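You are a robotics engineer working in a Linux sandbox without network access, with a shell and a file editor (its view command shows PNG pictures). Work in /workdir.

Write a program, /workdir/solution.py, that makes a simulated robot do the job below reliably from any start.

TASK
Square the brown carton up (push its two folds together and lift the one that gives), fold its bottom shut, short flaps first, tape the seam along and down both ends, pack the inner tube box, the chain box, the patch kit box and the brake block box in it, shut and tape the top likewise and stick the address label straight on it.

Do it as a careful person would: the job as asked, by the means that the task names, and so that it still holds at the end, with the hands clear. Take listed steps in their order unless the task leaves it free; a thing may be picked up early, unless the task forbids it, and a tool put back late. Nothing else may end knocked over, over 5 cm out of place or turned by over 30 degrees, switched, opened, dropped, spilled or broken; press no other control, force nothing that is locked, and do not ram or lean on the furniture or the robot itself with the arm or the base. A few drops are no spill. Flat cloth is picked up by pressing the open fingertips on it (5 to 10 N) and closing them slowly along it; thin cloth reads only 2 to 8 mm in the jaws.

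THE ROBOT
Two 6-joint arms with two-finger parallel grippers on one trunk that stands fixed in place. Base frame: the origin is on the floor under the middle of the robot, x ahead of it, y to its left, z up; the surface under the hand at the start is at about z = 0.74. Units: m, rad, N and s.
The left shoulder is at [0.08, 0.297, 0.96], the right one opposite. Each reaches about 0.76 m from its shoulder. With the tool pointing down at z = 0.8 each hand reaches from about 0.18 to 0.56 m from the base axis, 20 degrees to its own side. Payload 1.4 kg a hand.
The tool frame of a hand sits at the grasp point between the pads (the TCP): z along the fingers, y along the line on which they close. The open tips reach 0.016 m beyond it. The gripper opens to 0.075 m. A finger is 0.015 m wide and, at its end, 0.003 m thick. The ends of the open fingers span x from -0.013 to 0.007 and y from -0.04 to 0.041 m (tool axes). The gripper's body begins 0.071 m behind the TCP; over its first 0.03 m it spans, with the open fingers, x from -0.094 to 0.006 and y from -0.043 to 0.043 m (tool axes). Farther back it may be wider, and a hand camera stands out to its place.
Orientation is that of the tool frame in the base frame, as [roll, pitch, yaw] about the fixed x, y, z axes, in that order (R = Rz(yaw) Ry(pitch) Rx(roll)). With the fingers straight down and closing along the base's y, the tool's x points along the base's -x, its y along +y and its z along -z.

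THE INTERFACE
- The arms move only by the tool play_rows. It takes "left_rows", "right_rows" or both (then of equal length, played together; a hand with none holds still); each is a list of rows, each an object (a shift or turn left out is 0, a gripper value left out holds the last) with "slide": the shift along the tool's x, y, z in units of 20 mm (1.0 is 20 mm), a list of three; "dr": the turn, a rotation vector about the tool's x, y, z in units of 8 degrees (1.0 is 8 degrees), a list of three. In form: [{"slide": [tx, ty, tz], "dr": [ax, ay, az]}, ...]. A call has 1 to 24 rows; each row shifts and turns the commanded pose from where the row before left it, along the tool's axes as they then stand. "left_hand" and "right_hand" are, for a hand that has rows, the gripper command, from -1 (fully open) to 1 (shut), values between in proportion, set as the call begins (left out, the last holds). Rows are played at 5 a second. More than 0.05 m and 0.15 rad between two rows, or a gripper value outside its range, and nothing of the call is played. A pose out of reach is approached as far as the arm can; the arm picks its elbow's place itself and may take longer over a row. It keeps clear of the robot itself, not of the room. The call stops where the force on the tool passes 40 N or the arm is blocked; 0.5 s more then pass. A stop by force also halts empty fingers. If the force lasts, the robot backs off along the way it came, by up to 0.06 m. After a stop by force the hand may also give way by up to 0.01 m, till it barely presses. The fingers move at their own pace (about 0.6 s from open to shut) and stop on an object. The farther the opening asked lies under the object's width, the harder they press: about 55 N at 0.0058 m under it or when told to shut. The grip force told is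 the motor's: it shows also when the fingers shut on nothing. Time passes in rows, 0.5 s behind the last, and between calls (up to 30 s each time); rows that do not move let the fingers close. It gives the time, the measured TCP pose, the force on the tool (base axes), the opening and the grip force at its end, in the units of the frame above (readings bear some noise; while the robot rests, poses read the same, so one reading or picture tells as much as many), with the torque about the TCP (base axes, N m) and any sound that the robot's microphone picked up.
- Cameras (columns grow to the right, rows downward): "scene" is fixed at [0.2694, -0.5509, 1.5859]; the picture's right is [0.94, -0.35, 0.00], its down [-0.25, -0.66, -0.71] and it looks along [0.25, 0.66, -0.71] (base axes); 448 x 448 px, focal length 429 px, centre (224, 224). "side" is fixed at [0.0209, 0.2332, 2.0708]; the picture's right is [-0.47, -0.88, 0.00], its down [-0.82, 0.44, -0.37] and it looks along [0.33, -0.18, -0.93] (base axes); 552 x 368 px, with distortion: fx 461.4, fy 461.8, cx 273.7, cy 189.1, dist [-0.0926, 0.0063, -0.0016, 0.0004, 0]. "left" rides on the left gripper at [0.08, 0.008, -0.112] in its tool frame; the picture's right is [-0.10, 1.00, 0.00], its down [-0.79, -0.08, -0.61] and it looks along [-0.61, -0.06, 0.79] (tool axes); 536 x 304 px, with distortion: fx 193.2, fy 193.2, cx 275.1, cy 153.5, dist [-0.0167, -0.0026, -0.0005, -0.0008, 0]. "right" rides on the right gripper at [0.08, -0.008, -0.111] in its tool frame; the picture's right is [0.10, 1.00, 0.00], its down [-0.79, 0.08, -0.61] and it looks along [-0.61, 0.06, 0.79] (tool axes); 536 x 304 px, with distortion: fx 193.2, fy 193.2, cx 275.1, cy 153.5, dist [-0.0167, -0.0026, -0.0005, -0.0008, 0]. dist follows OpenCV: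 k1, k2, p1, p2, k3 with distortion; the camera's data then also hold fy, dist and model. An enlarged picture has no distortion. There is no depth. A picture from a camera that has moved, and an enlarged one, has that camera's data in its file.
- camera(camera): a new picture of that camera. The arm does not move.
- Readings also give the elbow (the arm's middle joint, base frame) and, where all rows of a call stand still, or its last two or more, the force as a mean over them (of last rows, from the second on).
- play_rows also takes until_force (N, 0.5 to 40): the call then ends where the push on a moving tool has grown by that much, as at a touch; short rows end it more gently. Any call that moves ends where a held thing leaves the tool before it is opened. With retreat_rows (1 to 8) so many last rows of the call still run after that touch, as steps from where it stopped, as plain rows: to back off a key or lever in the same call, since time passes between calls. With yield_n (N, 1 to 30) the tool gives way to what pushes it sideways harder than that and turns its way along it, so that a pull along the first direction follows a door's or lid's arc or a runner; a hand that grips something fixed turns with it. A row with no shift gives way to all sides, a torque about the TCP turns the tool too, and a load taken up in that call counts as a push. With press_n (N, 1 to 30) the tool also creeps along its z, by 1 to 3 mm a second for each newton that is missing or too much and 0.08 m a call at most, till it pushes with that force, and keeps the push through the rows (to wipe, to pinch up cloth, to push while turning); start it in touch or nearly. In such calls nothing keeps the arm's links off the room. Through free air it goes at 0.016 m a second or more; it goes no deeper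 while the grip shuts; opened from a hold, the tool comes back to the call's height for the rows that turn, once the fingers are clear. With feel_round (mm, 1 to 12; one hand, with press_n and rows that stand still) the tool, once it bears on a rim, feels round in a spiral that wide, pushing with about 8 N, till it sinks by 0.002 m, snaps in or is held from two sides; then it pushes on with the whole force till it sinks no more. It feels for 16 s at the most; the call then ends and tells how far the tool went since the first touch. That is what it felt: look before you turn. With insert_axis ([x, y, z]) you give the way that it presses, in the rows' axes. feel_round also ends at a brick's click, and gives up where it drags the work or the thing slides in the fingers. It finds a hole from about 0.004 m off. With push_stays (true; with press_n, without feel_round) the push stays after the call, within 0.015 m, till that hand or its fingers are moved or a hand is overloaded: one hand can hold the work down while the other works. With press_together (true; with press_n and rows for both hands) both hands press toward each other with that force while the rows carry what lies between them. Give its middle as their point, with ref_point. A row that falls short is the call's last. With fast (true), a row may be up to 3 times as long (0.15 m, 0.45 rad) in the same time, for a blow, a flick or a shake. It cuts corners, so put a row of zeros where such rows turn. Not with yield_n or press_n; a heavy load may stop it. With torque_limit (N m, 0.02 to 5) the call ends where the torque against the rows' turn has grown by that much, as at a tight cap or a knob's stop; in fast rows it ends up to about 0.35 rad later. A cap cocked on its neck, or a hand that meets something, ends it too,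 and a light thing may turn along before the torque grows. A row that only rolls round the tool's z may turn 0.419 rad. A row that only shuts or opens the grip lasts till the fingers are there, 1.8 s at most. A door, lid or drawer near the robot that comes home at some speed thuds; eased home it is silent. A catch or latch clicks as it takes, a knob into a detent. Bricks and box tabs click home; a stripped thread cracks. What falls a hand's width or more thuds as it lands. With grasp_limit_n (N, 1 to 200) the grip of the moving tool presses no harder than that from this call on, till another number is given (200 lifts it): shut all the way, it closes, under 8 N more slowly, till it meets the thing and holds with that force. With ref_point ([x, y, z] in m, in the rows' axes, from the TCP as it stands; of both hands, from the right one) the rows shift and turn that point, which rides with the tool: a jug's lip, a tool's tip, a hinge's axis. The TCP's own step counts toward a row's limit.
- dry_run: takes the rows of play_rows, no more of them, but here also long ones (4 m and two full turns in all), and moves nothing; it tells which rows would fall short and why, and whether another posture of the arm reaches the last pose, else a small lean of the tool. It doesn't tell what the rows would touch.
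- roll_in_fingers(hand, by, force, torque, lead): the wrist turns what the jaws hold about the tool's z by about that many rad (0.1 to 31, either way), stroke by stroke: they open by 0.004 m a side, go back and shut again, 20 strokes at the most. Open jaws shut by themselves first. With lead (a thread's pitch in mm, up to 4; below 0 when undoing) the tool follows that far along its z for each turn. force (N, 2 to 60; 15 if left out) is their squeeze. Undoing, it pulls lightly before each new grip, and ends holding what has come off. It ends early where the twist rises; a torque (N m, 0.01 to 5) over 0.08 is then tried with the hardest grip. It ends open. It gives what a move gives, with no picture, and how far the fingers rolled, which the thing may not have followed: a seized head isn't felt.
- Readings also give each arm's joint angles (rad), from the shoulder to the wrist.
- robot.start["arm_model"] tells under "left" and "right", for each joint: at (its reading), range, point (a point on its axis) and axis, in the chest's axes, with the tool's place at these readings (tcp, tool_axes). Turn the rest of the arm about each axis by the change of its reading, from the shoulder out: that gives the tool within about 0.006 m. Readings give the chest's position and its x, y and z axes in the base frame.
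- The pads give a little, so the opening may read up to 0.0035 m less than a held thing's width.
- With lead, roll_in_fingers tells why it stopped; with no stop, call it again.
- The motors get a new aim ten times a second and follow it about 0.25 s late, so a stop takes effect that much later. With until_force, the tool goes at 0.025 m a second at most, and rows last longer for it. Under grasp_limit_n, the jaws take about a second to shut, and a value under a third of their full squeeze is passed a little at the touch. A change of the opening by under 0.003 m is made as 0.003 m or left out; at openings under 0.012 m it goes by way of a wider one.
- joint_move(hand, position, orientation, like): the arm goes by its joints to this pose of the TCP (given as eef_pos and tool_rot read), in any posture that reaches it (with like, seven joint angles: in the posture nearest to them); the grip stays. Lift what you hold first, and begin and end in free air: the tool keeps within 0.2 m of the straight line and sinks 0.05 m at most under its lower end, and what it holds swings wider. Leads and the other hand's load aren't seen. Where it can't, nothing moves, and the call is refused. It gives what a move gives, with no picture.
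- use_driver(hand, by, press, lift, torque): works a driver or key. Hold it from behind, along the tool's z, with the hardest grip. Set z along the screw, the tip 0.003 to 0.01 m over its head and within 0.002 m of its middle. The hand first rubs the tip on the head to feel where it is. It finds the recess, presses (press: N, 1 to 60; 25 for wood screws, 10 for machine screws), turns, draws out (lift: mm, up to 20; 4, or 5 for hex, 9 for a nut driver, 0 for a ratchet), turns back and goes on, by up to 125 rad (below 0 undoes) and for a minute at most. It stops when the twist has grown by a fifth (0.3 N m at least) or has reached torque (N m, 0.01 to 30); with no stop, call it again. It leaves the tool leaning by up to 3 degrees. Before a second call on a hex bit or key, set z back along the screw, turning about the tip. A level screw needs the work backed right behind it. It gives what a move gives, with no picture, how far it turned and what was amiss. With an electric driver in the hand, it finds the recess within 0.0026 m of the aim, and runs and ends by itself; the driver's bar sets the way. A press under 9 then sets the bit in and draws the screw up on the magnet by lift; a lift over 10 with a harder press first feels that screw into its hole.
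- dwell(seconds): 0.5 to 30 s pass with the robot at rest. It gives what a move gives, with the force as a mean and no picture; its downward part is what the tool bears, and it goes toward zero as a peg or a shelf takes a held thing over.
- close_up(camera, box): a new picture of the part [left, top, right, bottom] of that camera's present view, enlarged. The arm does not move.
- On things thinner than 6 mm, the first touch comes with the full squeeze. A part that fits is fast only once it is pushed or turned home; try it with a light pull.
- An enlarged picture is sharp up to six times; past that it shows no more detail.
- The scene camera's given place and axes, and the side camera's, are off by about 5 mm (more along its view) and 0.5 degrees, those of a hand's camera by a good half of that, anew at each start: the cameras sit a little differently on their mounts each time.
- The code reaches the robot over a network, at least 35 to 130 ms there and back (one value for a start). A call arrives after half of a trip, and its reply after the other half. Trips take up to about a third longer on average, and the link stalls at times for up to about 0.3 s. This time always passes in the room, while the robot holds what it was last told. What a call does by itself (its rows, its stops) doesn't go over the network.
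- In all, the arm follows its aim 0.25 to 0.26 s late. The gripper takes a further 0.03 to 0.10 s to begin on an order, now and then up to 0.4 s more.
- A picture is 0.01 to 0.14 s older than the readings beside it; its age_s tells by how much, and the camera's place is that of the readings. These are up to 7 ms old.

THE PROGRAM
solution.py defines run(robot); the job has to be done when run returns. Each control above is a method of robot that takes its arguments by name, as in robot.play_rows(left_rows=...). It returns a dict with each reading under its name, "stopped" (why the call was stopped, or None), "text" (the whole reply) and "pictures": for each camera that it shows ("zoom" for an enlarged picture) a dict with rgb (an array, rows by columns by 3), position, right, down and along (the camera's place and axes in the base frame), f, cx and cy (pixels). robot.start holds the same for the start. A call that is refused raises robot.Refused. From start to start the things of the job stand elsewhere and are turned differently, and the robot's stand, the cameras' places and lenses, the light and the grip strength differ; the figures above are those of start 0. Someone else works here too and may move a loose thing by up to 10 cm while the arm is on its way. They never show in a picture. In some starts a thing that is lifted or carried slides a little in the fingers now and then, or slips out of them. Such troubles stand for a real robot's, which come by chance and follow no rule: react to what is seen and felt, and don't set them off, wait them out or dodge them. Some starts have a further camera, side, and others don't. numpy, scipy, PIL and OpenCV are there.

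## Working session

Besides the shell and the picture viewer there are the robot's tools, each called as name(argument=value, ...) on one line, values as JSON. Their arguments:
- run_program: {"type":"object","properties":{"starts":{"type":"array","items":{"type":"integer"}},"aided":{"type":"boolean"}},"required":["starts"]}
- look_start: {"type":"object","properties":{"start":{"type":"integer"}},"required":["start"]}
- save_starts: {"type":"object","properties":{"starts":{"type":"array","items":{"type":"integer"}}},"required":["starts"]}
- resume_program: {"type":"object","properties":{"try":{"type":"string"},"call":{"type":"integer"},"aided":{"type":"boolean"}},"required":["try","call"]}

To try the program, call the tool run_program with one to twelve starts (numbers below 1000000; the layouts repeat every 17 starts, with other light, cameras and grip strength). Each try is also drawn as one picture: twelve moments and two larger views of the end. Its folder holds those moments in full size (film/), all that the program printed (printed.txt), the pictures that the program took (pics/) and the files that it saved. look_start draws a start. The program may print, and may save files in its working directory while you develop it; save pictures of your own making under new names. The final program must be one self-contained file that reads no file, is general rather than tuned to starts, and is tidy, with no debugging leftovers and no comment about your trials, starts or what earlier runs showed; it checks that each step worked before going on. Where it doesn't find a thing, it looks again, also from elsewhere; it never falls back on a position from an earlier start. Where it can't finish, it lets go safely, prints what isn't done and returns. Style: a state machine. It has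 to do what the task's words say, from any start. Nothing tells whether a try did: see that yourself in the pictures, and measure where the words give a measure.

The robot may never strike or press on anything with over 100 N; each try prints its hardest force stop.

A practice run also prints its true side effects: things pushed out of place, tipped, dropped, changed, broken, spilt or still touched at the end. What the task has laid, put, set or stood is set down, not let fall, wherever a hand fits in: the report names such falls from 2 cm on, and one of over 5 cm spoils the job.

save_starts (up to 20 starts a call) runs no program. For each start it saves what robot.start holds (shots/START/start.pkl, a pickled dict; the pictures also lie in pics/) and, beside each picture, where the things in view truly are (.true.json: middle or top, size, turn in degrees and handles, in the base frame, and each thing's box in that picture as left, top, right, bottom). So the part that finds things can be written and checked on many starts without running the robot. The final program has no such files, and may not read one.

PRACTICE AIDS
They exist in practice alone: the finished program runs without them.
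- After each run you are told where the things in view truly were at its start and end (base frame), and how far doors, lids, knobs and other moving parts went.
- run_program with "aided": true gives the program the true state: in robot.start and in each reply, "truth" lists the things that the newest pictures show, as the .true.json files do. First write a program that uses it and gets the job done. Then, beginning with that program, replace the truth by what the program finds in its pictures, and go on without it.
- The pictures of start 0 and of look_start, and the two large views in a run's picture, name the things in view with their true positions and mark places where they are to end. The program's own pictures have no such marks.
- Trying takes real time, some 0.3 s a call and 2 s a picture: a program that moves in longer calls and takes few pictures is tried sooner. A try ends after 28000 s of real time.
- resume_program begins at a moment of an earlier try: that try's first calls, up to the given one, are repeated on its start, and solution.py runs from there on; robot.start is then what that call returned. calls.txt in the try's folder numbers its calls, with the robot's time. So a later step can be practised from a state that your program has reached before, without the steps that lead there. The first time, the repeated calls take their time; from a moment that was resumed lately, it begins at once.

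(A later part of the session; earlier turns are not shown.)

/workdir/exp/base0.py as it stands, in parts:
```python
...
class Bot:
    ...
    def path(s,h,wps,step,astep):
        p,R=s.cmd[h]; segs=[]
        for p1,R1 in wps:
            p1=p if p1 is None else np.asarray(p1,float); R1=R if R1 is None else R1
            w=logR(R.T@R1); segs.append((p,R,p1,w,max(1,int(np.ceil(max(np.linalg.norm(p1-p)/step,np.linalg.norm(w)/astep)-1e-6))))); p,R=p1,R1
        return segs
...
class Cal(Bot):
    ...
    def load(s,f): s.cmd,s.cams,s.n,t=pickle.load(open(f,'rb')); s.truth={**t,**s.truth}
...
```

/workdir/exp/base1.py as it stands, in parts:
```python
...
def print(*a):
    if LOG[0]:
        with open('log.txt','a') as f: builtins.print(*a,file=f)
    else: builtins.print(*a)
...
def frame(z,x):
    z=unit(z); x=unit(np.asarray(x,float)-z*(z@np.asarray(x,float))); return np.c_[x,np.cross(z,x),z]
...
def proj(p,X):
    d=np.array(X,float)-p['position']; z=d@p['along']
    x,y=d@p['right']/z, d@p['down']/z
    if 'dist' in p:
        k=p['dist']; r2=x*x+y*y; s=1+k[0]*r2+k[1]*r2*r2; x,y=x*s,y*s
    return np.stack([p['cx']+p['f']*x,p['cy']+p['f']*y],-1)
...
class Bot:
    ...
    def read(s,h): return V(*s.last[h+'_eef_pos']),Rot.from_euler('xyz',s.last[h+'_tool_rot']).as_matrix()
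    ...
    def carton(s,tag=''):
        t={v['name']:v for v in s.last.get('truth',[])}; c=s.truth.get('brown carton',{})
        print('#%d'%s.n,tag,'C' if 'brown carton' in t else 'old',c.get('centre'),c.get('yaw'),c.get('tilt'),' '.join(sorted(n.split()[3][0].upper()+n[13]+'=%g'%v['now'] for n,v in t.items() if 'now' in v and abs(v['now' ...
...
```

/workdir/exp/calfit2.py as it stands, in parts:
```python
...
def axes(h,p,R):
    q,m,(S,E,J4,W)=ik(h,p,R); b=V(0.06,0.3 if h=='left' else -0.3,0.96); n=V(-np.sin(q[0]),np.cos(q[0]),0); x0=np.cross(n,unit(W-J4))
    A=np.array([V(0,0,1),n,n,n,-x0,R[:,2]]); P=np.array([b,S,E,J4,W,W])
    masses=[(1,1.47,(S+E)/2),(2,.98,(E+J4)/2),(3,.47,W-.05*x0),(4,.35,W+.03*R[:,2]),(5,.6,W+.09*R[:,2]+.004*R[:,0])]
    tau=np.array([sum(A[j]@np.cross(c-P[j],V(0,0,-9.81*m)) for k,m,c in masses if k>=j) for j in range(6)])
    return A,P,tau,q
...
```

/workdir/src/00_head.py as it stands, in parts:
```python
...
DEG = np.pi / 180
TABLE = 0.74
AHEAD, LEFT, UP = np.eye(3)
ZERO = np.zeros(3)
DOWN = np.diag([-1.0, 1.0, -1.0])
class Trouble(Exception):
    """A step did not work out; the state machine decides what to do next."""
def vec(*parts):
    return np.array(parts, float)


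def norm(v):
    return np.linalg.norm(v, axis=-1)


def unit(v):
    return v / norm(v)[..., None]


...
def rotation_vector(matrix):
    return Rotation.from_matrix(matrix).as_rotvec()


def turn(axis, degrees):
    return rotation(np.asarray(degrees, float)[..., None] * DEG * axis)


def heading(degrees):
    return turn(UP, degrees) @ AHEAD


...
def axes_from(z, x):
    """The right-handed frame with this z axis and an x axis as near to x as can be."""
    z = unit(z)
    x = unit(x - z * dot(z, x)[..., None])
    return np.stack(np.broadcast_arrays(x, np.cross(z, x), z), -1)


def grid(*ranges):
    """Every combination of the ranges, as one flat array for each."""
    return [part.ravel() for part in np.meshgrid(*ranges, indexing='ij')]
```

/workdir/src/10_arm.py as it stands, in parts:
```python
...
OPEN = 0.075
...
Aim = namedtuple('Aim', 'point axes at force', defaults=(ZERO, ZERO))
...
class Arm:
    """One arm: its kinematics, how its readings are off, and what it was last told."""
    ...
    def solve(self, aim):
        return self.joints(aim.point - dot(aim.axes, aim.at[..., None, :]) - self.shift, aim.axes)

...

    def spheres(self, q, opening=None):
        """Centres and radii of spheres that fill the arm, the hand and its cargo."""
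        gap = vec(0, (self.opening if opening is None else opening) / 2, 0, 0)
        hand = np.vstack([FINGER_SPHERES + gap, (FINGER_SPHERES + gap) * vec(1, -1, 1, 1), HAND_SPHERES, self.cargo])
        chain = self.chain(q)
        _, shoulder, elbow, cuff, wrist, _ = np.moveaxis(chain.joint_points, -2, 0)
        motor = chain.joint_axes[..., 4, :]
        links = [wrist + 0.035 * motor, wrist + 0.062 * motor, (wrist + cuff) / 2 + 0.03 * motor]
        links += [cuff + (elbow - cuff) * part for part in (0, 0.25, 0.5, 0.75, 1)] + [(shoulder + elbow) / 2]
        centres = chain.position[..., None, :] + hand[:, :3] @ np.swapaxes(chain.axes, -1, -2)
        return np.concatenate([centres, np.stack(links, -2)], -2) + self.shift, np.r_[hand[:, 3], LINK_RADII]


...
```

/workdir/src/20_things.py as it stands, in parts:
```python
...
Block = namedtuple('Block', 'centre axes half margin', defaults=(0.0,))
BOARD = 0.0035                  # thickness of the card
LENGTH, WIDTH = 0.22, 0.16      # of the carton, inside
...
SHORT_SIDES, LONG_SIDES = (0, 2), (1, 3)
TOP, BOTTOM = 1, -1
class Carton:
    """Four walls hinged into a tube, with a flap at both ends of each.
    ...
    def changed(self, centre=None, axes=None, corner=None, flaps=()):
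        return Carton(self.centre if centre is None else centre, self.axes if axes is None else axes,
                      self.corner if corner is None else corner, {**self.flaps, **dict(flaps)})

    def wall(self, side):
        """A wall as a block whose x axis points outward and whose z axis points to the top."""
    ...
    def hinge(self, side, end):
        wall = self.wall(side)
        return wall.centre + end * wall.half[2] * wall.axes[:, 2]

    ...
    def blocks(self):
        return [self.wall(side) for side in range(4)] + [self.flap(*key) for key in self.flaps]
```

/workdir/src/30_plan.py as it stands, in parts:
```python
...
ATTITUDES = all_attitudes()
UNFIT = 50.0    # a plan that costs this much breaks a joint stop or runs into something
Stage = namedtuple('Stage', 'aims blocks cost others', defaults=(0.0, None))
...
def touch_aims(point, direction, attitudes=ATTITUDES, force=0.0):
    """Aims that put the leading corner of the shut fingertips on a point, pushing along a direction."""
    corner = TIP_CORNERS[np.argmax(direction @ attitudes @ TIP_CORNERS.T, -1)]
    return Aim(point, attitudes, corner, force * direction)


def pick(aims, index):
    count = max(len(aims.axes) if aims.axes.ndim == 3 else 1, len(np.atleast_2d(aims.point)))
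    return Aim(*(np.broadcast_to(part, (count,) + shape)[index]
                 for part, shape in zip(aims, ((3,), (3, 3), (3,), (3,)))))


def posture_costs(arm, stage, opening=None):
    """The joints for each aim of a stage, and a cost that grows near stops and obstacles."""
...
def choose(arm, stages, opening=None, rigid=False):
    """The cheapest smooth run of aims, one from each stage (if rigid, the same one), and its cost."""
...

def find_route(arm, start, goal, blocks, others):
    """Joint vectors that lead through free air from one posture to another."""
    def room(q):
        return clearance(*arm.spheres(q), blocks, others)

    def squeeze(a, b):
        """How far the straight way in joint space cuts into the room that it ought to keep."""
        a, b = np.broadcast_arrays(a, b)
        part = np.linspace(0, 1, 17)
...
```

View /workdir/view/a.png

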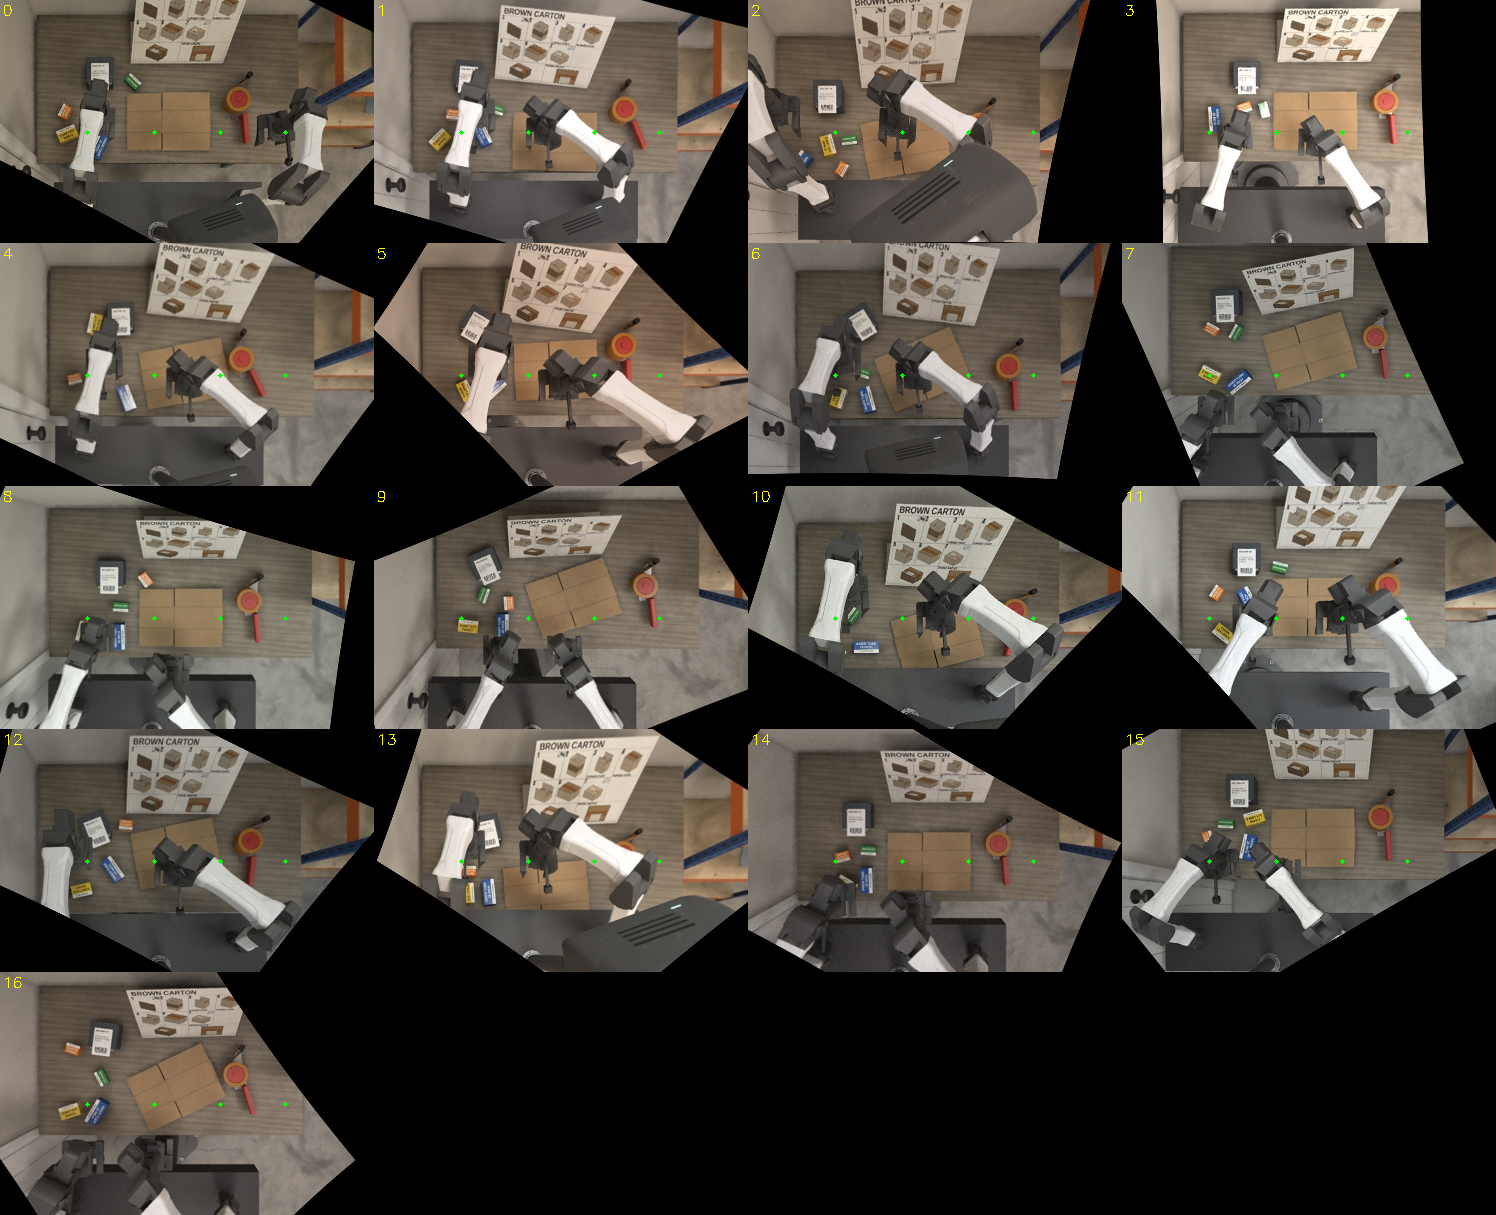

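```bash
cd /workdir && python3 - <<'EOF'
s=open('src/20_things.py').read()
s=s.rstrip()+'''

    def corners(self):
        return np.vstack([corners_of(block) for block in self.blocks()])

    def resting(self, gap=0.0):
        """The same carton with its lowest point this far over the table."""
        return self.changed(self.centre + (TABLE + gap - self.corners()[:, 2].min()) * UP)

    def left_side(self):
        """The short side that is nearer to the left arm."""
        return 0 if self.axes[:, 0] @ heading(110) > 0 else 2

    def along(self):
        """The direction of the long walls, toward the left arm."""
        return unit(self.axes[:, 0] * vec(1, 1, 0)) * (1 - self.left_side())

    def upper_end(self):
        """TOP or BOTTOM, or 0 while the carton lies on a wall."""
        return int(round(self.axes[2, 2]))

    def lid(self):
        """The outer face of the upper end once that is shut, with x along the seam."""
        return Block(self.centre + (0.0507 + BOARD / 2) * UP, axes_from(UP, self.along()),
                     vec(LENGTH / 2 + BOARD, WIDTH / 2 + BOARD, 0))


def corners_of(block):
    return block.centre + (np.stack(grid(*[(-1, 1)] * 3), -1) * block.half) @ block.axes.T


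def moved(thing, old, new):
    """A block that has gone along with something as that went from its old pose to its new one."""
    change = new.axes @ old.axes.T
    return thing._replace(centre=new.centre + change @ (thing.centre - old.centre), axes=change @ thing.axes)


def apart(a, b):
    """About how far the edges of a thing lie apart in two of its poses."""
    return norm(a.centre - b.centre) + 0.1 * norm(rotation_vector(a.axes.T @ b.axes))


# The tape gun's frame: x from the handle toward the roller, z along the roller.
GUN_HALF = vec(0.1535, 0.0625, 0.029)
GUN_WEIGHT = 2.2
ROLL, ROLL_RADIUS = vec(0.037, 0.01, 0), 0.053
ROLLER, ROLLER_RADIUS = vec(0.1415, -0.0495, 0), 0.012
HANDLE, HANDLE_HALF = vec(-0.0885, -0.017, 0), vec(0.0645, 0.011, 0.021)
GUN_SPHERES = np.array([[*(ROLL + 0.028 * heading(angle)), 0.027] for angle in range(0, 360, 60)]
                       + [[-0.135, -0.017, 0, 0.02], [-0.1, -0.017, 0, 0.02], [0.11, -0.03, 0, 0.024]])

BOX_SIZES = {'inner tube box': vec(0.11, 0.052, 0.042), 'chain box': vec(0.088, 0.054, 0.03),
             'patch kit box': vec(0.068, 0.04, 0.024), 'brake block box': vec(0.06, 0.042, 0.03)}

# The label's frame: x along its long side, from the end that stands out of the feeder.
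LABEL_HALF, LABEL_HEIGHT = vec(0.057, 0.038, 0), TABLE + 0.075
FEEDER, FEEDER_HALF = vec(0.026, 0, -0.039), vec(0.059, 0.06, 0.036)

LEVEL = np.eye(3)
TABLE_TOP = Block(vec(0.7, 0, TABLE - 0.1), LEVEL, vec(0.7, 1, 0.1), 0.003)
TRUNK = [Block(vec(-0.1, 0, 0.45), LEVEL, vec(0.235, 0.42, 0.45), 0.015),
         Block(vec(-0.03, 0, 1.2), LEVEL, vec(0.04, 0.04, 0.5), 0.015)]


def gun_blocks(gun):
    return [Block(gun.centre + gun.axes @ vec(0.065, 0, 0), gun.axes, vec(0.088, 0.062, 0.029), 0.004),
            Block(gun.centre + gun.axes @ HANDLE, gun.axes, HANDLE_HALF, 0.002)]


class World:
    """Where the things on the table were last seen."""

    def __init__(self):
        self.carton = self.gun = self.label = self.feeder = self.table = self.sign = None
        self.boxes = {}
        self.walls = []

    def fixtures(self):
        return TRUNK + self.walls + [block for block in (self.sign, self.feeder) if block]

    def clutter(self):
        """All obstacles but the table and the carton."""
        return (self.fixtures() + [box._replace(margin=0.004) for box in self.boxes.values()]
                + (gun_blocks(self.gun) if self.gun else []))

    def around(self):
        return [TABLE_TOP] + self.clutter()

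    def everything(self):
        return self.around() + (self.carton.blocks() if self.carton else [])


'''
open('src/20_things.py','w').write(s)
s=open('src/30_plan.py').read()
s=s.replace('''def pick(aims, index):''','''def placed(aims, frame):
    """Aims that are given in a thing's own frame, in the base frame."""
    return Aim(frame.centre + aims.point @ frame.axes.T, frame.axes @ aims.axes, aims.at, aims.force @ frame.axes.T)


def carried(aim, old, new):
    """An aim that has gone along with a thing from its old pose to its new one."""
    return placed(Aim((aim.point - old.centre) @ old.axes, old.axes.T @ aim.axes, aim.at, aim.force @ old.axes), new)


def pick(aims, index):''')
s=s.replace('''def find_route(''','''def best_of(plans, what):
    """The cheapest of some (plan, cost) pairs, provided that it can be carried out."""
    plan, cost = min(plans, key=lambda pair: pair[1])
    if cost >= UNFIT:
        raise Trouble(f'no posture serves to {what}')
    return plan


def find_route(''')
open('src/30_plan.py','w').write(s)
EOF
cat runs/059_start14/log.txt | cut -c1-200 | head -50; cat runs/062_start14/log.txt | cut -c1-200 | head -12; cat runs/067_start14/log.txt | cut -c1-200
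```

```text
#76 start [ 0.41  -0.122  0.823] yaw 88/0 z [ 1.   -0.03 -0.  ] th 86 
       l [0.41  0.16  0.934] err [0 0 0] dq [ 0.2 -0.3  0.   0.4  0.4  0.5] F [0.3 1.8 2.7] w 0.0000
       r [ 0.41  -0.337  0.894] err [0 0 0] dq [-0.   0.1 -0.2  0.6 -0.  -0.4] F [-0.2 -0.3  0.7] w 0.0000
0.0 [-37.  26. 148. -62.  -0. -24.] [-13.  50.  75.  73. -39. -24.] [ 0.738 -0.567 -0.366]
0.3872422930162345 [-16.  24. 161. -70.  46.   3.] [ 2. 46. 75. 78. 32. 13.] [ 0.801  0.521 -0.294]
#80 ready [ 0.41  -0.122  0.823] yaw 88/0 z [ 1.   -0.03 -0.  ] th 86 
       l [0.414 0.016 0.825] err [0 0 1] dq [-0.1 -0.4  0.1 -0.8  0.6 -0.8] F [-1.6  2.   2.4] w 0.0000
       r [ 0.406 -0.26   0.823] err [1 0 0] dq [ 0.   0.4 -0.1 -0.2 -0.6  0.6] F [ 2.   1.  -1.3] w 0.0000
#81 touch [ 0.41  -0.122  0.824] yaw 88/0 z [ 1.   -0.03  0.  ] th 86 
       l [ 0.413 -0.009  0.825] err [ 0 -1  1] dq [ 0.1 -0.  -0.3  1.3  0.1 -0.7] F [ 2.4 -2.2 -2.5] w 0.0000
       r [ 0.406 -0.235  0.823] err [0 1 0] dq [-0.1  0.5 -0.1 -1.1 -0.4  0.8] F [ 0.7 -0.1  0.3] w 0.0000
#82 squeeze [ 0.411 -0.123  0.826] yaw 87/1 z [ 1.   -0.05 -0.  ] th 85 
       l [ 0.416 -0.014  0.833] err [ 2 -6  8] dq [-0.7 -0.4 -0.5 -3.9 -6.1 -2.6] F [-2.4 -6.7  1.7] w 0.0000
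       r [ 0.402 -0.231  0.821] err [-4  4 -2] dq [ 0.4 -0.1 -0.1  1.8  6.7  2. ] F [-2.8  6.2  1.4] w 0.0000
#85 carry 0 [ 0.412 -0.123  0.838] yaw 87/2 z [ 1.   -0.06 -0.  ] th 83 
      [-3  5 -1] az -68 lean 54 F 3.6 [-2  3 -3] az 89 lean 58 F 5.8 [-0.6 -0.9 -0.5 -0.7 -6.  -2.5] [ 0.5 -0.5  0.1  1.3  6.7  1.8]
#86 carry 10 [ 0.412 -0.114  0.863] yaw 87/0 z [ 0.99 -0.05 -0.14] th 83 
      [-2  5 -1] az -70 lean 54 F 3.9 [-2  3 -3] az 90 lean 58 F 8.5 [-0.4 -0.2 -0.4 -1.7 -6.6 -3.2] [ 0.7 -0.2 -0.4  2.4  4.3  1.9]
#87 carry 20 [ 0.409 -0.104  0.879] yaw 87/-1 z [ 0.95 -0.05 -0.32] th 82 
      [-2  5 -2] az -70 lean 54 F 3.5 [-2  3 -2] az 89 lean 58 F 5.1 [-0.4 -0.2 -1.  -1.2 -6.4 -2.9] [ 0.5 -0.3 -0.1  1.7  4.6  2.5]
#88 carry 30 [ 0.408 -0.095  0.893] yaw 87/-1 z [ 0.88 -0.05 -0.48] th 82 
      [-1  4 -1] az -70 lean 54 F 5.8 [-2  3 -2] az 89 lean 58 F 5.2 [-0.4  0.2 -0.4 -2.1 -6.6 -2.9] [0.4 0.  0.  1.3 4.7 2.8]
#89 carry 40 [ 0.404 -0.087  0.901] yaw 87/-1 z [ 0.78 -0.05 -0.63] th 82 
      [-1  4 -2] az -71 lean 54 F 5.9 [-2  2 -1] az 89 lean 58 F 6.3 [-0.4  0.3 -0.7 -1.6 -6.2 -2.9] [ 0.6  0.2 -0.4  1.1  4.6  2.5]
#90 carry 50 [ 0.4   -0.077  0.907] yaw 88/-2 z [ 0.65 -0.05 -0.76] th 82 
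      [-1  4 -1] az -71 lean 54 F 6.3 [-2  2 -1] az 89 lean 58 F 6.1 [-0.5  0.4 -0.8 -1.5 -5.9 -1.6] [ 0.4  0.2 -0.1  0.2  4.7  2.3]
#91 carry 60 [ 0.399 -0.068  0.908] yaw 88/-2 z [ 0.52 -0.05 -0.85] th 82 
      [-1  4 -1] az -71 lean 54 F 6.6 [-2  1 -1] az 89 lean 58 F 5.8 [-0.4  0.2 -0.2 -1.5 -6.2 -1.5] [ 0.4  0.3 -0.1  0.4  4.9  2.5]
#92 carry 70 [ 0.396 -0.059  0.904] yaw 89/-2 z [ 0.36 -0.05 -0.93] th 82 
      [-1  4 -1] az -72 lean 54 F 6.1 [-2  0 -1] az 89 lean 59 F 6.5 [-0.3  0.4 -0.4 -0.9 -6.4 -1.4] [ 0.3  0.5 -0.2  0.3  6.3  2.3]
#93 carry 80 [ 0.392 -0.051  0.895] yaw 90/-2 z [ 0.19 -0.04 -0.98] th 82 
      [ 0  4 -2] az -72 lean 54 F 5.7 [-2  0 -2] az 89 lean 59 F 7.1 [-0.3  0.5 -0.5 -0.7 -6.2 -1.1] [ 0.4  0.4 -0.3 -0.   6.3  2.4]
#94 carry 90 [ 0.391 -0.042  0.882] yaw 90/-2 z [ 0.03 -0.03 -1.  ] th 82 
      [ 0  3 -2] az -71 lean 53 F 6.9 [-2  0 -3] az 89 lean 60 F 6.8 [-0.4  0.2  0.  -0.4 -6.1 -1.3] [0.3 0.2 0.1 0.1 6.4 2.5]
#95 down [ 0.389 -0.042  0.872] yaw 91/-0 z [-0. -0. -1.] th 81 
       l [0.392 0.068 0.871] err [ 1 -3  5] dq [-0.4  0.3  0.5 -3.3 -5.3 -1.7] F [ 0.5 -8.3 -0.7] w 0.0000
       r [ 0.39  -0.151  0.874] err [1 4 2] dq [ 0.5  0.2  0.3 -1.8  6.1  2.4] F [ 0.7  8.2 -0.3] w 0.0000
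saved 97
#98 free [ 0.386 -0.043  0.871] yaw 91/-0 z [ 0. -0. -1.] th 81 
saved 98
#98 start [ 0.386 -0.043  0.871] yaw 91/-0 z [ 0. -0. -1.] th 81 
0.8299231615767357 [-55.  29.  82.  48.  28. -51.] [ 0.573  0.01  -0.819]
2.2337785751478694 4.516541733797964 [ 12.   9. 122.  17.  34.  38.] [ 0.315  0.633 -0.707] 0.003567447215318681
#105 folded [ 0.395 -0.045  0.871] yaw 91/-0 z [-0. -0. -1.] th 88 B0=117 B2=110
       l [0.379 0.017 0.894] err [ -6   9 -10] dq [-0.1  0.1 -0.2  2.7  0.5 -0.4] F [-1.3  1.9  0.5] w 0.0000
       r [ 0.382 -0.109  0.897] err [-5 -5 -9] dq [-0.2  0.1  0.1  1.3 -0.8  0.2] F [-0.8 -2.3  0.7] w 0.0000
#106 left off [ 0.395 -0.045  0.871] yaw 91/-0 z [-0. -0. -1.] th 88 B0=66 B2=110 T3=3
#111 span [ 0.395 -0.045  0.871] yaw 91/-0 z [-0. -0. -1.] th 88 B0=102 B2=110 T3=3
       l [ 0.384 -0.041  0.905] err [-6  4 -9] dq [-0.   0.8 -0.6  0.5 -1.3 -0.7] F [-0.3 -0.9 -2.7] w 0.0749
       r [ 0.382 -0.108  0.898] err [-5 -4 -8] dq [-0.1  0.1  0.   1.4 -1.2 -0.2] F [-0.5 -1.4 -0.8] w 0.0000
#114 right off [ 0.395 -0.045  0.871] yaw 91/0 z [ 0.  0. -1.] th 88 B0=103 B2=104 T3=3
       l [ 0.384 -0.042  0.903] err [ -6   3 -10] dq [-0.   0.5 -0.6  0.6 -1.3 -0.7] F [-0.6 -0.7 -1.6] w 0.0749
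#121 start [ 0.394 -0.046  0.872] yaw 92/0 z [ 0.  0. -1.] th 88 B0=87 B1=65 B2=89
1.517685609466442 [-23. -11. 147. -22. -64.  21.] [-15.  25. 127. -33. -82. -39.] [0.309 0.051 0.982] [ 0.028 -0.984 -0.178]
#127 pinch [ 0.394 -0.046  0.873] yaw 92/0 z [ 0.01  0.   -1.  ] th 88 B0=87 B1=65 B2=89
       l [0.311 0.051 0.981] err [ 2  0 -1] dq [-0.  -0.1  0.2 -0.7 -0.4 -0.2] F [-0.3 -0.3  0.6] w 0.0024
#128 bent [ 0.395 -0.047  0.871] yaw 91/0 z [ 0.  0. -1.] th 88 B0=89 B1=66 B2=89 B3=65
       l [0.366 0.053 0.945] err [ 2  0 -1] dq [ 0.   0.   0.2 -0.4 -0.4 -2.8] F [ 0.3 -0.9  3. ] w 0.0024
#131 free [ 0.393 -0.046  0.873] yaw 91/1 z [ 0.    0.01 -1.  ] th 88 B0=88 B1=65 B2=89 B3=31
saved 131
0.015897289954422522 [-36.  21.  89.  51. -23.  49.] [ 0.011 -0.5   -0.866] [-0.019  0.866 -0.5  ] [0.075 0.075 0.07  0.061 0.053 0.046 0.043]
#133 on [ 0.394 -0.046  0.873] yaw 91/1 z [ 0.    0.01 -1.  ] th 88 B0=88 B1=65 B2=89 B3=30
       l [0.373 0.027 0.977] err [ 0  2 -2] dq [ 0.  -0.2 -0.1 -1.   0.1  0.4] F [0.5 0.1 1.7] w 0.0745
#134 on [ 0.397 -0.047  0.872] yaw 91/0 z [ 0.    0.01 -1.  ] th 88 B0=88 B1=65 B2=89 B3=40
       l [0.388 0.027 0.968] err [ 4  2 -2] dq [ 0.1  0.1 -0.  -1.9  0.9  0.7] F [ 1.8 -0.3 -1. ] w 0.0707
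#135 on [ 0.399 -0.048  0.872] yaw 90/0 z [ 0.  0. -1.] th 88 B0=88 B1=66 B2=89 B3=53
       l [0.394 0.028 0.957] err [ 6  3 -3] dq [ 0.1  0.6 -0.3 -1.3  1.6  1.2] F [ 2.2 -0.3 -3.4] w 0.0619
#136 on [ 0.402 -0.048  0.872] yaw 89/-0 z [ 0. -0. -1.] th 88 B0=89 B1=69 B2=89 B3=58
       l [0.39  0.028 0.947] err [-2  2 -1] dq [-0.1  1.5  0.5  3.2  1.6 -0.3] F [ -0.3  -0.7 -11.2] w 0.0536
#137 open [ 0.401 -0.048  0.871] yaw 89/0 z [ 0.  0. -1.] th 88 B0=89 B1=75 B2=89 B3=63
#138 right out [ 0.401 -0.05   0.871] yaw 90/0 z [ 0.  0. -1.] th 88 B0=89 B1=75 B2=89 B3=63
#139 shut [ 0.402 -0.05   0.871] yaw 90/0 z [ 0.  0. -1.] th 88 B0=90 B1=87 B2=90 B3=82
       l [0.388 0.028 0.927] err [-4  2 -9] dq [-0.2  0.9  0.1  2.3  3.8 -0.3] F [ 0.9  1.7 -7.2] w 0.0455
#140 shut [ 0.403 -0.05   0.871] yaw 90/0 z [ 0.  0. -1.] th 88 B0=90 B1=90 B2=90 B3=90
       l [0.387 0.029 0.919] err [-4  3 -7] dq [-0.   1.4  0.6  3.1  3.5 -0.4] F [  0.6   1.  -11.1] w 0.0423
#141  [ 0.404 -0.05   0.871] yaw 90/0 z [-0.  0. -1.] th 88 B0=90 B1=90 B2=90 B3=90
       l [0.388 0.029 0.919] err [-4  3 -7] dq [-0.1  1.4  0.5  3.3  3.6 -0.4] F [  0.5   1.  -11.1] w 0.0423
saved 143
```

```bash
cd /workdir && cat > src/35_holds.py <<'EOF'
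# ---------------------------------------------------------------- holds and pushes
# Each plan gives the aims of one hand through one piece of work, and their cost.

def jaws_along(closing, leans, side_leans=(0,)):
    """Tool frames that close along a level direction and lean about it, with a cost for tipping sideways."""
    lean, side_lean, flip = grid(leans, side_leans, (-1, 1))
    z = turn(np.cross(UP, closing), side_lean) @ turn(closing, lean) @ -UP
    return axes_from(z, np.cross(closing, z) * flip[:, None]), 0.1 * np.abs(side_lean)


def flat_frame(carton):
    """On the table under the middle of the wall that the carton lies on, with x toward the left fold."""
    lowest = min((carton.wall(side).centre for side in LONG_SIDES), key=lambda centre: centre[2])
    return Block(vec(*lowest[:2], TABLE), axes_from(UP, carton.along()), ZERO)


def fold_aims(arm, carton, spot, corner, squeeze, slide=0.0, off=(0.0, 0.0)):
    """Fingertips on this hand's fold of the carton as it opens to a corner angle and slides to the right."""
    rise = vec(-np.cos(corner * DEG), 0, np.sin(corner * DEG))
    left_fold, right_fold = vec(LENGTH / 2, 0, BOARD), vec(-LENGTH / 2, 0, BOARD) + WIDTH * rise
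    push = squeeze * unit(left_fold - right_fold)
    if arm.side > 0:
        point, push, lean = left_fold + 0.004 * UP * (corner > 90), -push[0] * AHEAD, 52 if corner > 93 else 35
    else:
        point, lean = right_fold - (corner > 90) * (0.013 * rise + BOARD * np.cross(LEFT, rise)), 35 - min(corner, 90) / 8
    inward = -arm.side * AHEAD
    point = point - slide * AHEAD - off[0] * inward + off[1] * UP + np.asarray(spot)[..., None] * LEFT
    axes = axes_from(inward * np.sin(lean * DEG) - UP * np.cos(lean * DEG), LEFT)
    return placed(Aim(point, axes, touch_aims(point, inward, axes).at * vec(0, 1, 1), push), flat_frame(carton))


def fold_spot(world, arm, carton):
    """Where along its fold a hand has the most room to square the carton up, and the cost of it."""
    spots = np.linspace(-0.03, 0.03, 7)
    stages = [Stage(fold_aims(arm, carton, spots, *moment), world.clutter()) for moment in
              ((2, 0, 0, (0.012, 0)), (2, 20), (90, 3), (108, 2, 0.08))]
    costs = sum(posture_costs(arm, stage, 0)[1] for stage in stages) + 300 * spots ** 2
    return spots[costs.argmin()], costs.min()


def squeeze_plan(world, arm, poses):
    """Shut fingertips on a short wall, from before the touch through the carton's poses to after it.

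    They hold best when they meet the wall at a slant, with the back of one finger toward it.
    """
    carton = poses[0]
    wall = carton.wall(carton.left_side() if arm.side > 0 else 2 - carton.left_side())
    inward = unit(carton.centre - wall.centre) @ carton.axes
    lean, toward, roll = grid((57, 60), np.arange(0, 360, 5), np.arange(0, 360, 5))
    axes = axes_from(inward, UP) @ turn(UP, toward) @ turn(LEFT, lean) @ turn(UP, roll)
    axes = axes[np.abs(axes[:, :, 0] @ inward + 0.05) < 0.2]
    balance = np.average([block.centre for block in carton.blocks()], 0,
                         [block.half.prod() for block in carton.blocks()])
    point = (wall.centre + BOARD / 2 * wall.axes[:, 0] + balance - 2 * carton.centre) @ carton.axes
    moments = [(carton, 0.025, 0), (carton, 0, 0)] + [(pose, 0, 8) for pose in poses]
    moments += [(poses[-1], 0, 0), (poses[-1], 0.025, 0)]
    return choose(arm, [Stage(placed(touch_aims(point - gap * inward, inward, axes, force), pose), world.around())
                        for pose, gap, force in moments], 0, rigid=True)


def short_flap_plan(world, arm, carton, side, reach, others=None):
    """Shut fingertips that fold a short flap in and past level, keeping to their half of the carton."""
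    end, out = carton.upper_end(), unit(carton.wall(side).centre - carton.centre)
    start, stages = carton.flaps[side, end], []
    angles = [start - 20, *(start + (90 - start) * vec(0, 0.11, 0.22, 0.33, 0.5, 0.67, 0.83, 1)), 102, 112, 102]
    for angle in angles:
        bent = carton.changed(flaps={(k, end): max(angle, carton.flaps[k, end]) for k in SHORT_SIDES})
        face = bent.flap(side, end).axes[:, 0]
        point = carton.hinge(side, end) + reach * (UP * np.cos(angle * DEG) - out * np.sin(angle * DEG))
        lean = np.arccos(np.clip(-ATTITUDES[:, :, 2] @ face, -1, 1)) / DEG
        axes = ATTITUDES[(lean < 70) & ((lean > 50) & (np.abs(ATTITUDES[:, :, 0] @ face) < 0.3) | (angle > 25))]
        blocks = world.around() + [bent.wall(k)._replace(margin=0.004) for k in range(4)]
        blocks += [bent.flap(k, end)._replace(margin=-0.01 if k == side or bent.flaps[k, end] > 80 else 0.004)
                   for k in range(4)]
        blocks.append(Block(carton.centre - 0.2 * out, axes_from(UP, out), vec(0.2, 0.25, 0.6), 0.008))
        stages.append(Stage(touch_aims(point + BOARD / 2 * face, -face, axes, np.clip(angle - start, 0, 20) / 5),
                            blocks, 0.3 * (-axes[:, :, 2] @ face) * (angle < 60)))
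    return choose(arm, stages[:-1] + [stages[-1]._replace(others=others)], 0)


def span_plan(world, arm, carton, away):
    """Open jaws that take the left short flap down and then hold both, clear of the long flap `away`."""
    side, end = carton.left_side(), carton.upper_end()
    out, stages = unit(carton.wall(side).centre - carton.centre), []
    axes, _ = jaws_along(out, np.arange(-50, 51, 5))
    for angle in (30, 50, 65, 80, 95):
        point = (carton.hinge(side, end) + 0.0725 * (UP * np.cos(angle * DEG) - out * np.sin(angle * DEG))
                 - 0.039 * out + BOARD / 2 * UP - 0.005 * carton.wall(away).axes[:, 0])
        blocks = world.around() + carton.blocks()[:4]
        blocks += [carton.flap(away, end, max(45 * (angle > 90), carton.flaps[away, end])), carton.flap(4 - away, end)]
        stages.append(Stage(Aim(point, axes, touch_aims(point, -UP, axes).at * vec(1, 0, 1),
                                -UP * np.clip(angle - 60, 0, 30) / 6), blocks))
    return choose(arm, stages, OPEN, rigid=True)


def pinch_plan(world, arm, carton, side, angles, others=None, leave=0.05):
    """Jaws that come down over a long flap, bend it through some angles and draw off it again."""
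    end = carton.upper_end()
    spot, lean, flip = grid(np.linspace(-0.096, 0.096, 7), np.arange(-80, 81, 5), (-1, 1))
    z = turn(AHEAD, lean) @ -UP
    axes, stages = axes_from(z, np.cross(AHEAD, z) * flip[:, None]), []
    for angle, back in [(angles[0], 0.05)] + [(angle, 0) for angle in angles] + [(angles[-1], leave)]:
        bent = carton.changed(flaps={(side, end): angle})
        flap = bent.flap(side, end)
        stages.append(Stage(placed(Aim((0.018 + back) * UP + spot[:, None] * LEFT, axes), flap),
                            world.around() + bent.blocks() + [flap._replace(half=flap.half + back * AHEAD)], 0, others))
    return choose(arm, stages, 0.014, rigid=True)


def seam_plan(world, arm, carton, others):
    """Jaws that bear on both long flaps across the seam and take them down; also their opening at each aim."""
    end, lid = carton.upper_end(), carton.lid()
    start = min(carton.flaps[side, end] for side in LONG_SIDES) - 3
    axes, cost = jaws_along(lid.axes[:, 1], np.arange(-50, 51, 5), (-5, 0, 5))
    cost = cost + 2 * np.maximum(axes[:, 2, 2] + 0.87, 0)
    moments = [(start, 0.05, 0)] + [(start + (68 - start) * part, 0, 5 * part) for part in (0, 0.35, 0.7, 1)]
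    stages, openings = [], []
    for angle, above, force in moments + [(80, 0, 5.5), (90, 0, 6)]:
        flaps = [carton.flap(side, end, max(angle, carton.flaps[side, end] - 3)) for side in LONG_SIDES]
        high, low = sorted((flap.centre + flap.axes @ vec(BOARD / 2, 0, 0.019) for flap in flaps), key=lambda p: -p[2])
        across = (low - high) @ lid.axes[:, 1]
        openings.append(min(OPEN, abs(across)))
        point = high + np.sign(across) * openings[-1] / 2 * lid.axes[:, 1] + 0.07 * lid.axes[:, 0] + above * UP
        push = -force * sum(flap.axes[:, 0] * (angle >= carton.flaps[side, end] - 3) for side, flap in zip(LONG_SIDES, flaps))
        stages.append(Stage(Aim(point, axes, touch_aims(point, -UP, axes).at * vec(1, 0, 1), push * vec(0.5, 0.5, 1)),
                            world.around() + carton.blocks()[:4], cost, others if angle < 70 else None))
    aims, cost = choose(arm, stages, OPEN, rigid=True)
    return (aims, openings), cost


def brace_plan(world, arm, lid, others):
    """Shut fingertips that press the carton to the table beside the seam."""
    steep = ATTITUDES[ATTITUDES[:, 2, 2] < -0.85]
    index, along, across = grid(np.arange(len(steep)), (-0.06, -0.02, 0.02, 0.06), (-0.042, -0.06))
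    point = lid.centre + np.c_[along, across] @ lid.axes[:, :2].T
    cost = 10 * np.abs(across) + 3 * np.abs(along - 0.02) + 2 * (1 + steep[index, 2, 2])
    return choose(arm, [Stage(touch_aims(point + above * UP, -UP, steep[index], force), world.around(), cost, others)
                        for above, force in ((0.03, 0), (0, 0), (0, 13))], 0, rigid=True)


def gun_hold(lean, flipped):
    """A hold on the gun's handle, in the gun's frame; flipped, the hand camera looks over the roll."""
    along = -0.06 if flipped else 0.001 * lean - 0.082
    return Aim(vec(along, HANDLE[1], -0.002), turn(LEFT, -lean) @ DOWN @ turn(UP, 180 * flipped))


def roller_aim(hold, lid, along, height, slope, ahead=0.0, up=0.0):
    """The gun's roller at a place in the seam's plane, with the gun sloping down to it from its handle."""
    axes = axes_from(LEFT, -vec(np.cos(slope * DEG), 0, np.sin(slope * DEG))) @ hold.axes
    return placed(Aim(vec(along, 0, height), axes, (ROLLER - hold.point) @ hold.axes, vec(ahead, 0, up)), lid)


# The roller's way as (along the seam, over the lid, slope of the gun, push along the seam, push upward).
WALL_RUN = LENGTH / 2 + BOARD + ROLLER_RADIUS
TAPE_BEFORE = (-WALL_RUN - 0.025, -0.06, 85, 0, 0)
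TAPE_UP = [(-WALL_RUN, -0.06, 85, 0, 0), (-WALL_RUN, -0.062, 85, 4, 0), (-WALL_RUN, -0.015, 85, 4, 0)]
TAPE_OVER = [(-WALL_RUN, -0.003, 85, 2.5, 0), (-0.122, 0.0085, 85, 2, -1.5), (-0.1135, 0.012, 85, 1, -4),
             (-0.01, 0.012, 85, 1, -4.5)]
TAPE_ALONG = [(0.05, 0.012, 65, 1, -4.5), (0.08, 0.012, 50, 1, -4)]
TAPE_ROUND = [(0.108, 0.012, 46, 0.5, -4), (0.122, 0.0085, 44, 0, -1), (WALL_RUN, -0.008, 42, 0, 0)]
TAPE_DOWN = [(WALL_RUN, -0.01, 42, -4, 0), (WALL_RUN, -0.06, 42, -4, -0.5)]
TAPE_CUT = [(WALL_RUN, -0.06, 42, 0, 0), (WALL_RUN + 0.065, -0.045, 60, 0, 0)]
TAPE_WAY = [TAPE_BEFORE] + TAPE_UP + TAPE_OVER + TAPE_ALONG + TAPE_ROUND + TAPE_DOWN + TAPE_CUT


EOF
python3 - <<'EOF'
s=open('/workdir/src/10_arm.py').read()
s=s.replace('''    def spheres(self, q, opening=None):''','''    def load(self, hold, spheres, weight, balance=ZERO):
        """Note a thing in the hand; the hold, its spheres and its point of balance are in the thing's frame."""
        self.cargo = np.c_[(spheres[:, :3] - hold.point) @ hold.axes + hold.at, spheres[:, 3]]
        self.weight = (weight, (balance - hold.point) @ hold.axes + hold.at)

    def unload(self):
        self.cargo, self.weight = np.zeros((0, 4)), (0.0, ZERO)

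    def spheres(self, q, opening=None):''')
open('/workdir/src/10_arm.py','w').write(s)
EOF
cat src/*.py > /tmp/core.py; cat > /tmp/ws.py <<'EOF'
import sys,time; sys.path.insert(0,'/tmp')
from core import *
L,R=Arm('left'),Arm('right')
for x in(.34,.40,.46):
  for y in(-.17,-.11,-.05):
    for u in(130,140,150):
      o=[]
      for end in(BOTTOM,TOP):
        W=World(); W.sign=Block(vec(x+.17+.16,-.1,.88),turn(LEFT,45),vec(.01,.23,.2),.01); W.walls=[Block(vec(.4,.52,1),LEVEL,vec(1,.1,1),.03)]
        C=Carton(vec(x,y,.8),turn(UP,u)@turn(AHEAD,180*(end==BOTTOM)),88); C=C.changed(flaps={(s,BOTTOM):90*(end==TOP) for s in range(4)}).resting(); lid=C.lid()
        r=[]
        for away in(1,3):
            K,ck=span_plan(W,L,C,away); oth=L.spheres(L.solve(K[-1]),OPEN)
            cr=short_flap_plan(W,R,C,2,.052,oth)[1]
            C2=C.changed(flaps={(0,end):90,(2,end):90}); P,cp=pinch_plan(W,R,C2,away,(0,30,55,67),oth,0); C3=C2.changed(flaps={(away,end):67}); oth=R.spheres(R.solve(P[-1]),.022)
            cq=pinch_plan(W,L,C3,4-away,(0,30,68,38),oth)[1]; cs=seam_plan(W,L,C3.changed(flaps={(4-away,end):31}),oth)[1]
            r.append((ck+cr+cp+cq+cs,'far' if C.wall(away).axes[0,0]>0 else 'near',ck,cr,cp,cq,cs))
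        r=min(r); cl=short_flap_plan(W,L,C,0,.062)[1]; t=[]
        for lean in(-10,5,20):
            h=gun_hold(lean,True); R.load(h,GUN_SPHERES,2.2,ROLL)
            A,c=choose(R,[Stage(roller_aim(h,lid,*m),W.around()) for m in TAPE_WAY],.02,True)
            sp=[R.spheres(R.solve(a),.02) for a in A[-8::2]]; t.append((c+(cb:=brace_plan(W,L,lid,(np.vstack([s[0] for s in sp]),np.concatenate([s[1] for s in sp])))[1]),lean,c,cb)); R.unload()
        o.append('L%3.0f %4s span%3.0f R%3.0f pinR%3.0f pinL%3.0f seam%3.0f'%(cl,*r[1:])+' tape(%3d)%3.0f br%3.0f'%min(t)[1:])
      print(x,y,u,*o,sep=' | ',flush=True)
EOF
time python3 /tmp/ws.py
```

```text
0.34 | -0.17 | 130 | L  3  far span109 R723 pinR105 pinL 60 seam 60 tape(-10) 67 br  2 | L  3  far span171 R714 pinR118 pinL 62 seam  0 tape( 20) 86 br  2
0.34 | -0.17 | 140 | L  4  far span107 R852 pinR 93 pinL 60 seam  3 tape(  5) 71 br  1 | L  4  far span 63 R874 pinR117 pinL 63 seam  0 tape(  5) 82 br  1
0.34 | -0.17 | 150 | L  2  far span 64 R994 pinR 80 pinL107 seam 69 tape(  5) 67 br  1 | L  3 near span  0 R1014 pinR108 pinL121 seam100 tape( 20) 79 br  1
0.34 | -0.11 | 130 | L  3  far span111 R489 pinR130 pinL 60 seam 96 tape(-10) 74 br  1 | L  4  far span  1 R332 pinR103 pinL 62 seam  0 tape( 20) 85 br  1
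0.34 | -0.11 | 140 | L  4  far span 64 R686 pinR128 pinL112 seam109 tape(-10) 74 br  1 | L  4  far span  1 R693 pinR103 pinL 63 seam  1 tape(  5) 92 br  1
0.34 | -0.11 | 150 | L  2  far span 63 R792 pinR119 pinL 60 seam 60 tape(-10) 78 br  1 | L  3  far span  1 R785 pinR106 pinL 85 seam 84 tape(  5) 87 br  1
0.34 | -0.05 | 130 | L  3  far span 83 R  6 pinR175 pinL 61 seam  0 tape(-10) 79 br  3 | L  4  far span  1 R  9 pinR117 pinL 62 seam  2 tape( 20) 85 br  3
0.34 | -0.05 | 140 | L  5  far span 62 R230 pinR130 pinL115 seam110 tape(-10) 82 br  1 | L  4  far span  1 R321 pinR118 pinL 63 seam  3 tape(  5) 92 br  1
0.34 | -0.05 | 150 | L  4  far span  1 R668 pinR121 pinL 99 seam 87 tape(-10) 80 br  1 | L  4  far span  1 R646 pinR102 pinL 65 seam 84 tape(  5) 95 br  1
0.4 | -0.17 | 130 | L  4  far span169 R682 pinR109 pinL  1 seam  1 tape(  5)  0 br  4 | L  3  far span172 R673 pinR 95 pinL 61 seam  1 tape(  5)  1 br  2
0.4 | -0.17 | 140 | L  4  far span171 R787 pinR 99 pinL  1 seam  2 tape(  5)  0 br  2 | L  4  far span182 R743 pinR114 pinL 70 seam 87 tape( 20) 60 br  2
0.4 | -0.17 | 150 | L  2  far span171 R957 pinR108 pinL 60 seam  1 tape( 20)  0 br  2 | L  3  far span106 R922 pinR 84 pinL 63 seam  2 tape( 20) 61 br  1
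0.4 | -0.11 | 130 | L  4  far span111 R409 pinR133 pinL118 seam108 tape(  5)  0 br  3 | L  3  far span108 R267 pinR120 pinL 61 seam 61 tape(  5)  1 br  2
0.4 | -0.11 | 140 | L  4  far span110 R675 pinR131 pinL109 seam 88 tape(  5)  0 br  2 | L  4  far span168 R651 pinR118 pinL 93 seam  1 tape(  5) 61 br  1
0.4 | -0.11 | 150 | L  2  far span 84 R776 pinR107 pinL 90 seam  1 tape(  5)  0 br  1 | L  3  far span 63 R732 pinR101 pinL 64 seam  0 tape(  5) 61 br  1
0.4 | -0.05 | 130 | L  4  far span111 R  9 pinR178 pinL 60 seam  0 tape(  5)  0 br  5 | L  4  far span  1 R  8 pinR167 pinL 62 seam  0 tape(  5)  1 br  2
0.4 | -0.05 | 140 | L  4  far span110 R291 pinR126 pinL111 seam 99 tape(-10)  0 br  2 | L  4  far span  1 R168 pinR121 pinL 88 seam 90 tape(  5) 61 br  1
0.4 | -0.05 | 150 | L  2 near span  2 R677 pinR133 pinL106 seam113 tape(-10)  0 br  1 | L  3  far span  1 R632 pinR 86 pinL 66 seam 67 tape(  5) 61 br  1
0.46 | -0.17 | 130 | L  5  far span170 R664 pinR121 pinL  1 seam  2 tape(  5)  0 br111 | L  3  far span170 R495 pinR109 pinL 60 seam  1 tape( 20)  0 br  4
0.46 | -0.17 | 140 | L  4  far span172 R753 pinR116 pinL  1 seam  1 tape(  5)  0 br106 | L  4  far span182 R787 pinR110 pinL 60 seam  1 tape( 20)  0 br  4
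0.46 | -0.17 | 150 | L  2  far span171 R1006 pinR111 pinL 60 seam  2 tape( 20)  0 br  3 | L  3  far span199 R946 pinR117 pinL 60 seam  1 tape( 20)  1 br  2
0.46 | -0.11 | 130 | L  4  far span171 R377 pinR138 pinL125 seam104 tape(  5)  0 br110 | L  3  far span169 R309 pinR125 pinL106 seam 88 tape(  5)  0 br 88
0.46 | -0.11 | 140 | L  4  far span170 R655 pinR133 pinL105 seam 87 tape(  5)  0 br  4 | L  4  far span171 R689 pinR124 pinL107 seam 86 tape( 20)  0 br  2
0.46 | -0.11 | 150 | L  2  far span170 R777 pinR128 pinL115 seam 86 tape( 20)  0 br  2 | L  3 near span169 R782 pinR100 pinL 97 seam 77 tape( 20)  0 br  2
0.46 | -0.05 | 130 | L  4  far span110 R 60 pinR188 pinL  1 seam  0 tape(  5)  0 br111 | L  4  far span108 R 61 pinR187 pinL 61 seam  0 tape(  5)  0 br  4
0.46 | -0.05 | 140 | L  4  far span111 R380 pinR132 pinL105 seam 93 tape(  5)  0 br  4 | L  4  far span108 R386 pinR127 pinL 98 seam 87 tape( 20)  0 br  2
0.46 | -0.05 | 150 | L  3  far span110 R669 pinR126 pinL 95 seam 88 tape(  5)  0 br  2 | L  3  far span 85 R684 pinR122 pinL 92 seam 87 tape( 20)  0 br  1
real	0m50.301s
user	1m30.264s
sys	0m4.717s
```

```bash
cd /workdir && cat > /tmp/l3.py <<'EOF'
import sys; sys.path.insert(0,'/workdir/exp')
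from lay import *
from base1 import proj
ims=[]
for s,c in((13,'scene'),(5,'scene'),(10,'scene'),(3,'side')):
    st=pickle.load(open(f'shots/{s}/start.pkl','rb'))
    p=st['pictures'][c]; p={k:(np.array(v) if isinstance(v,list) else v) for k,v in p.items()}
    im=cv2.resize(np.uint8(255*(p['rgb']/255)**.6),None,fx=1.5,fy=1.5)
    def line(a,b,col=(0,255,0)):
        u=proj(p,np.array([a,b],float))*1.5; cv2.line(im,tuple(u[0].astype(int)),tuple(u[1].astype(int)),col,1)
    for z in(.893,.83):
        line((.125,-.39,z),(.125,.39,z)); line((.125,-.39,z),(-.12,-.39,z))
    line((-.05,0,.893),(-.05,0,1.3),(255,0,0))
    ims.append(im[:552,:400] if c=='scene' else im[-552:,150:650])
cv2.imwrite('view/a.png',np.hstack(ims)[...,::-1])
EOF
python3 /tmp/l3.py
```

```text
(no output)
```

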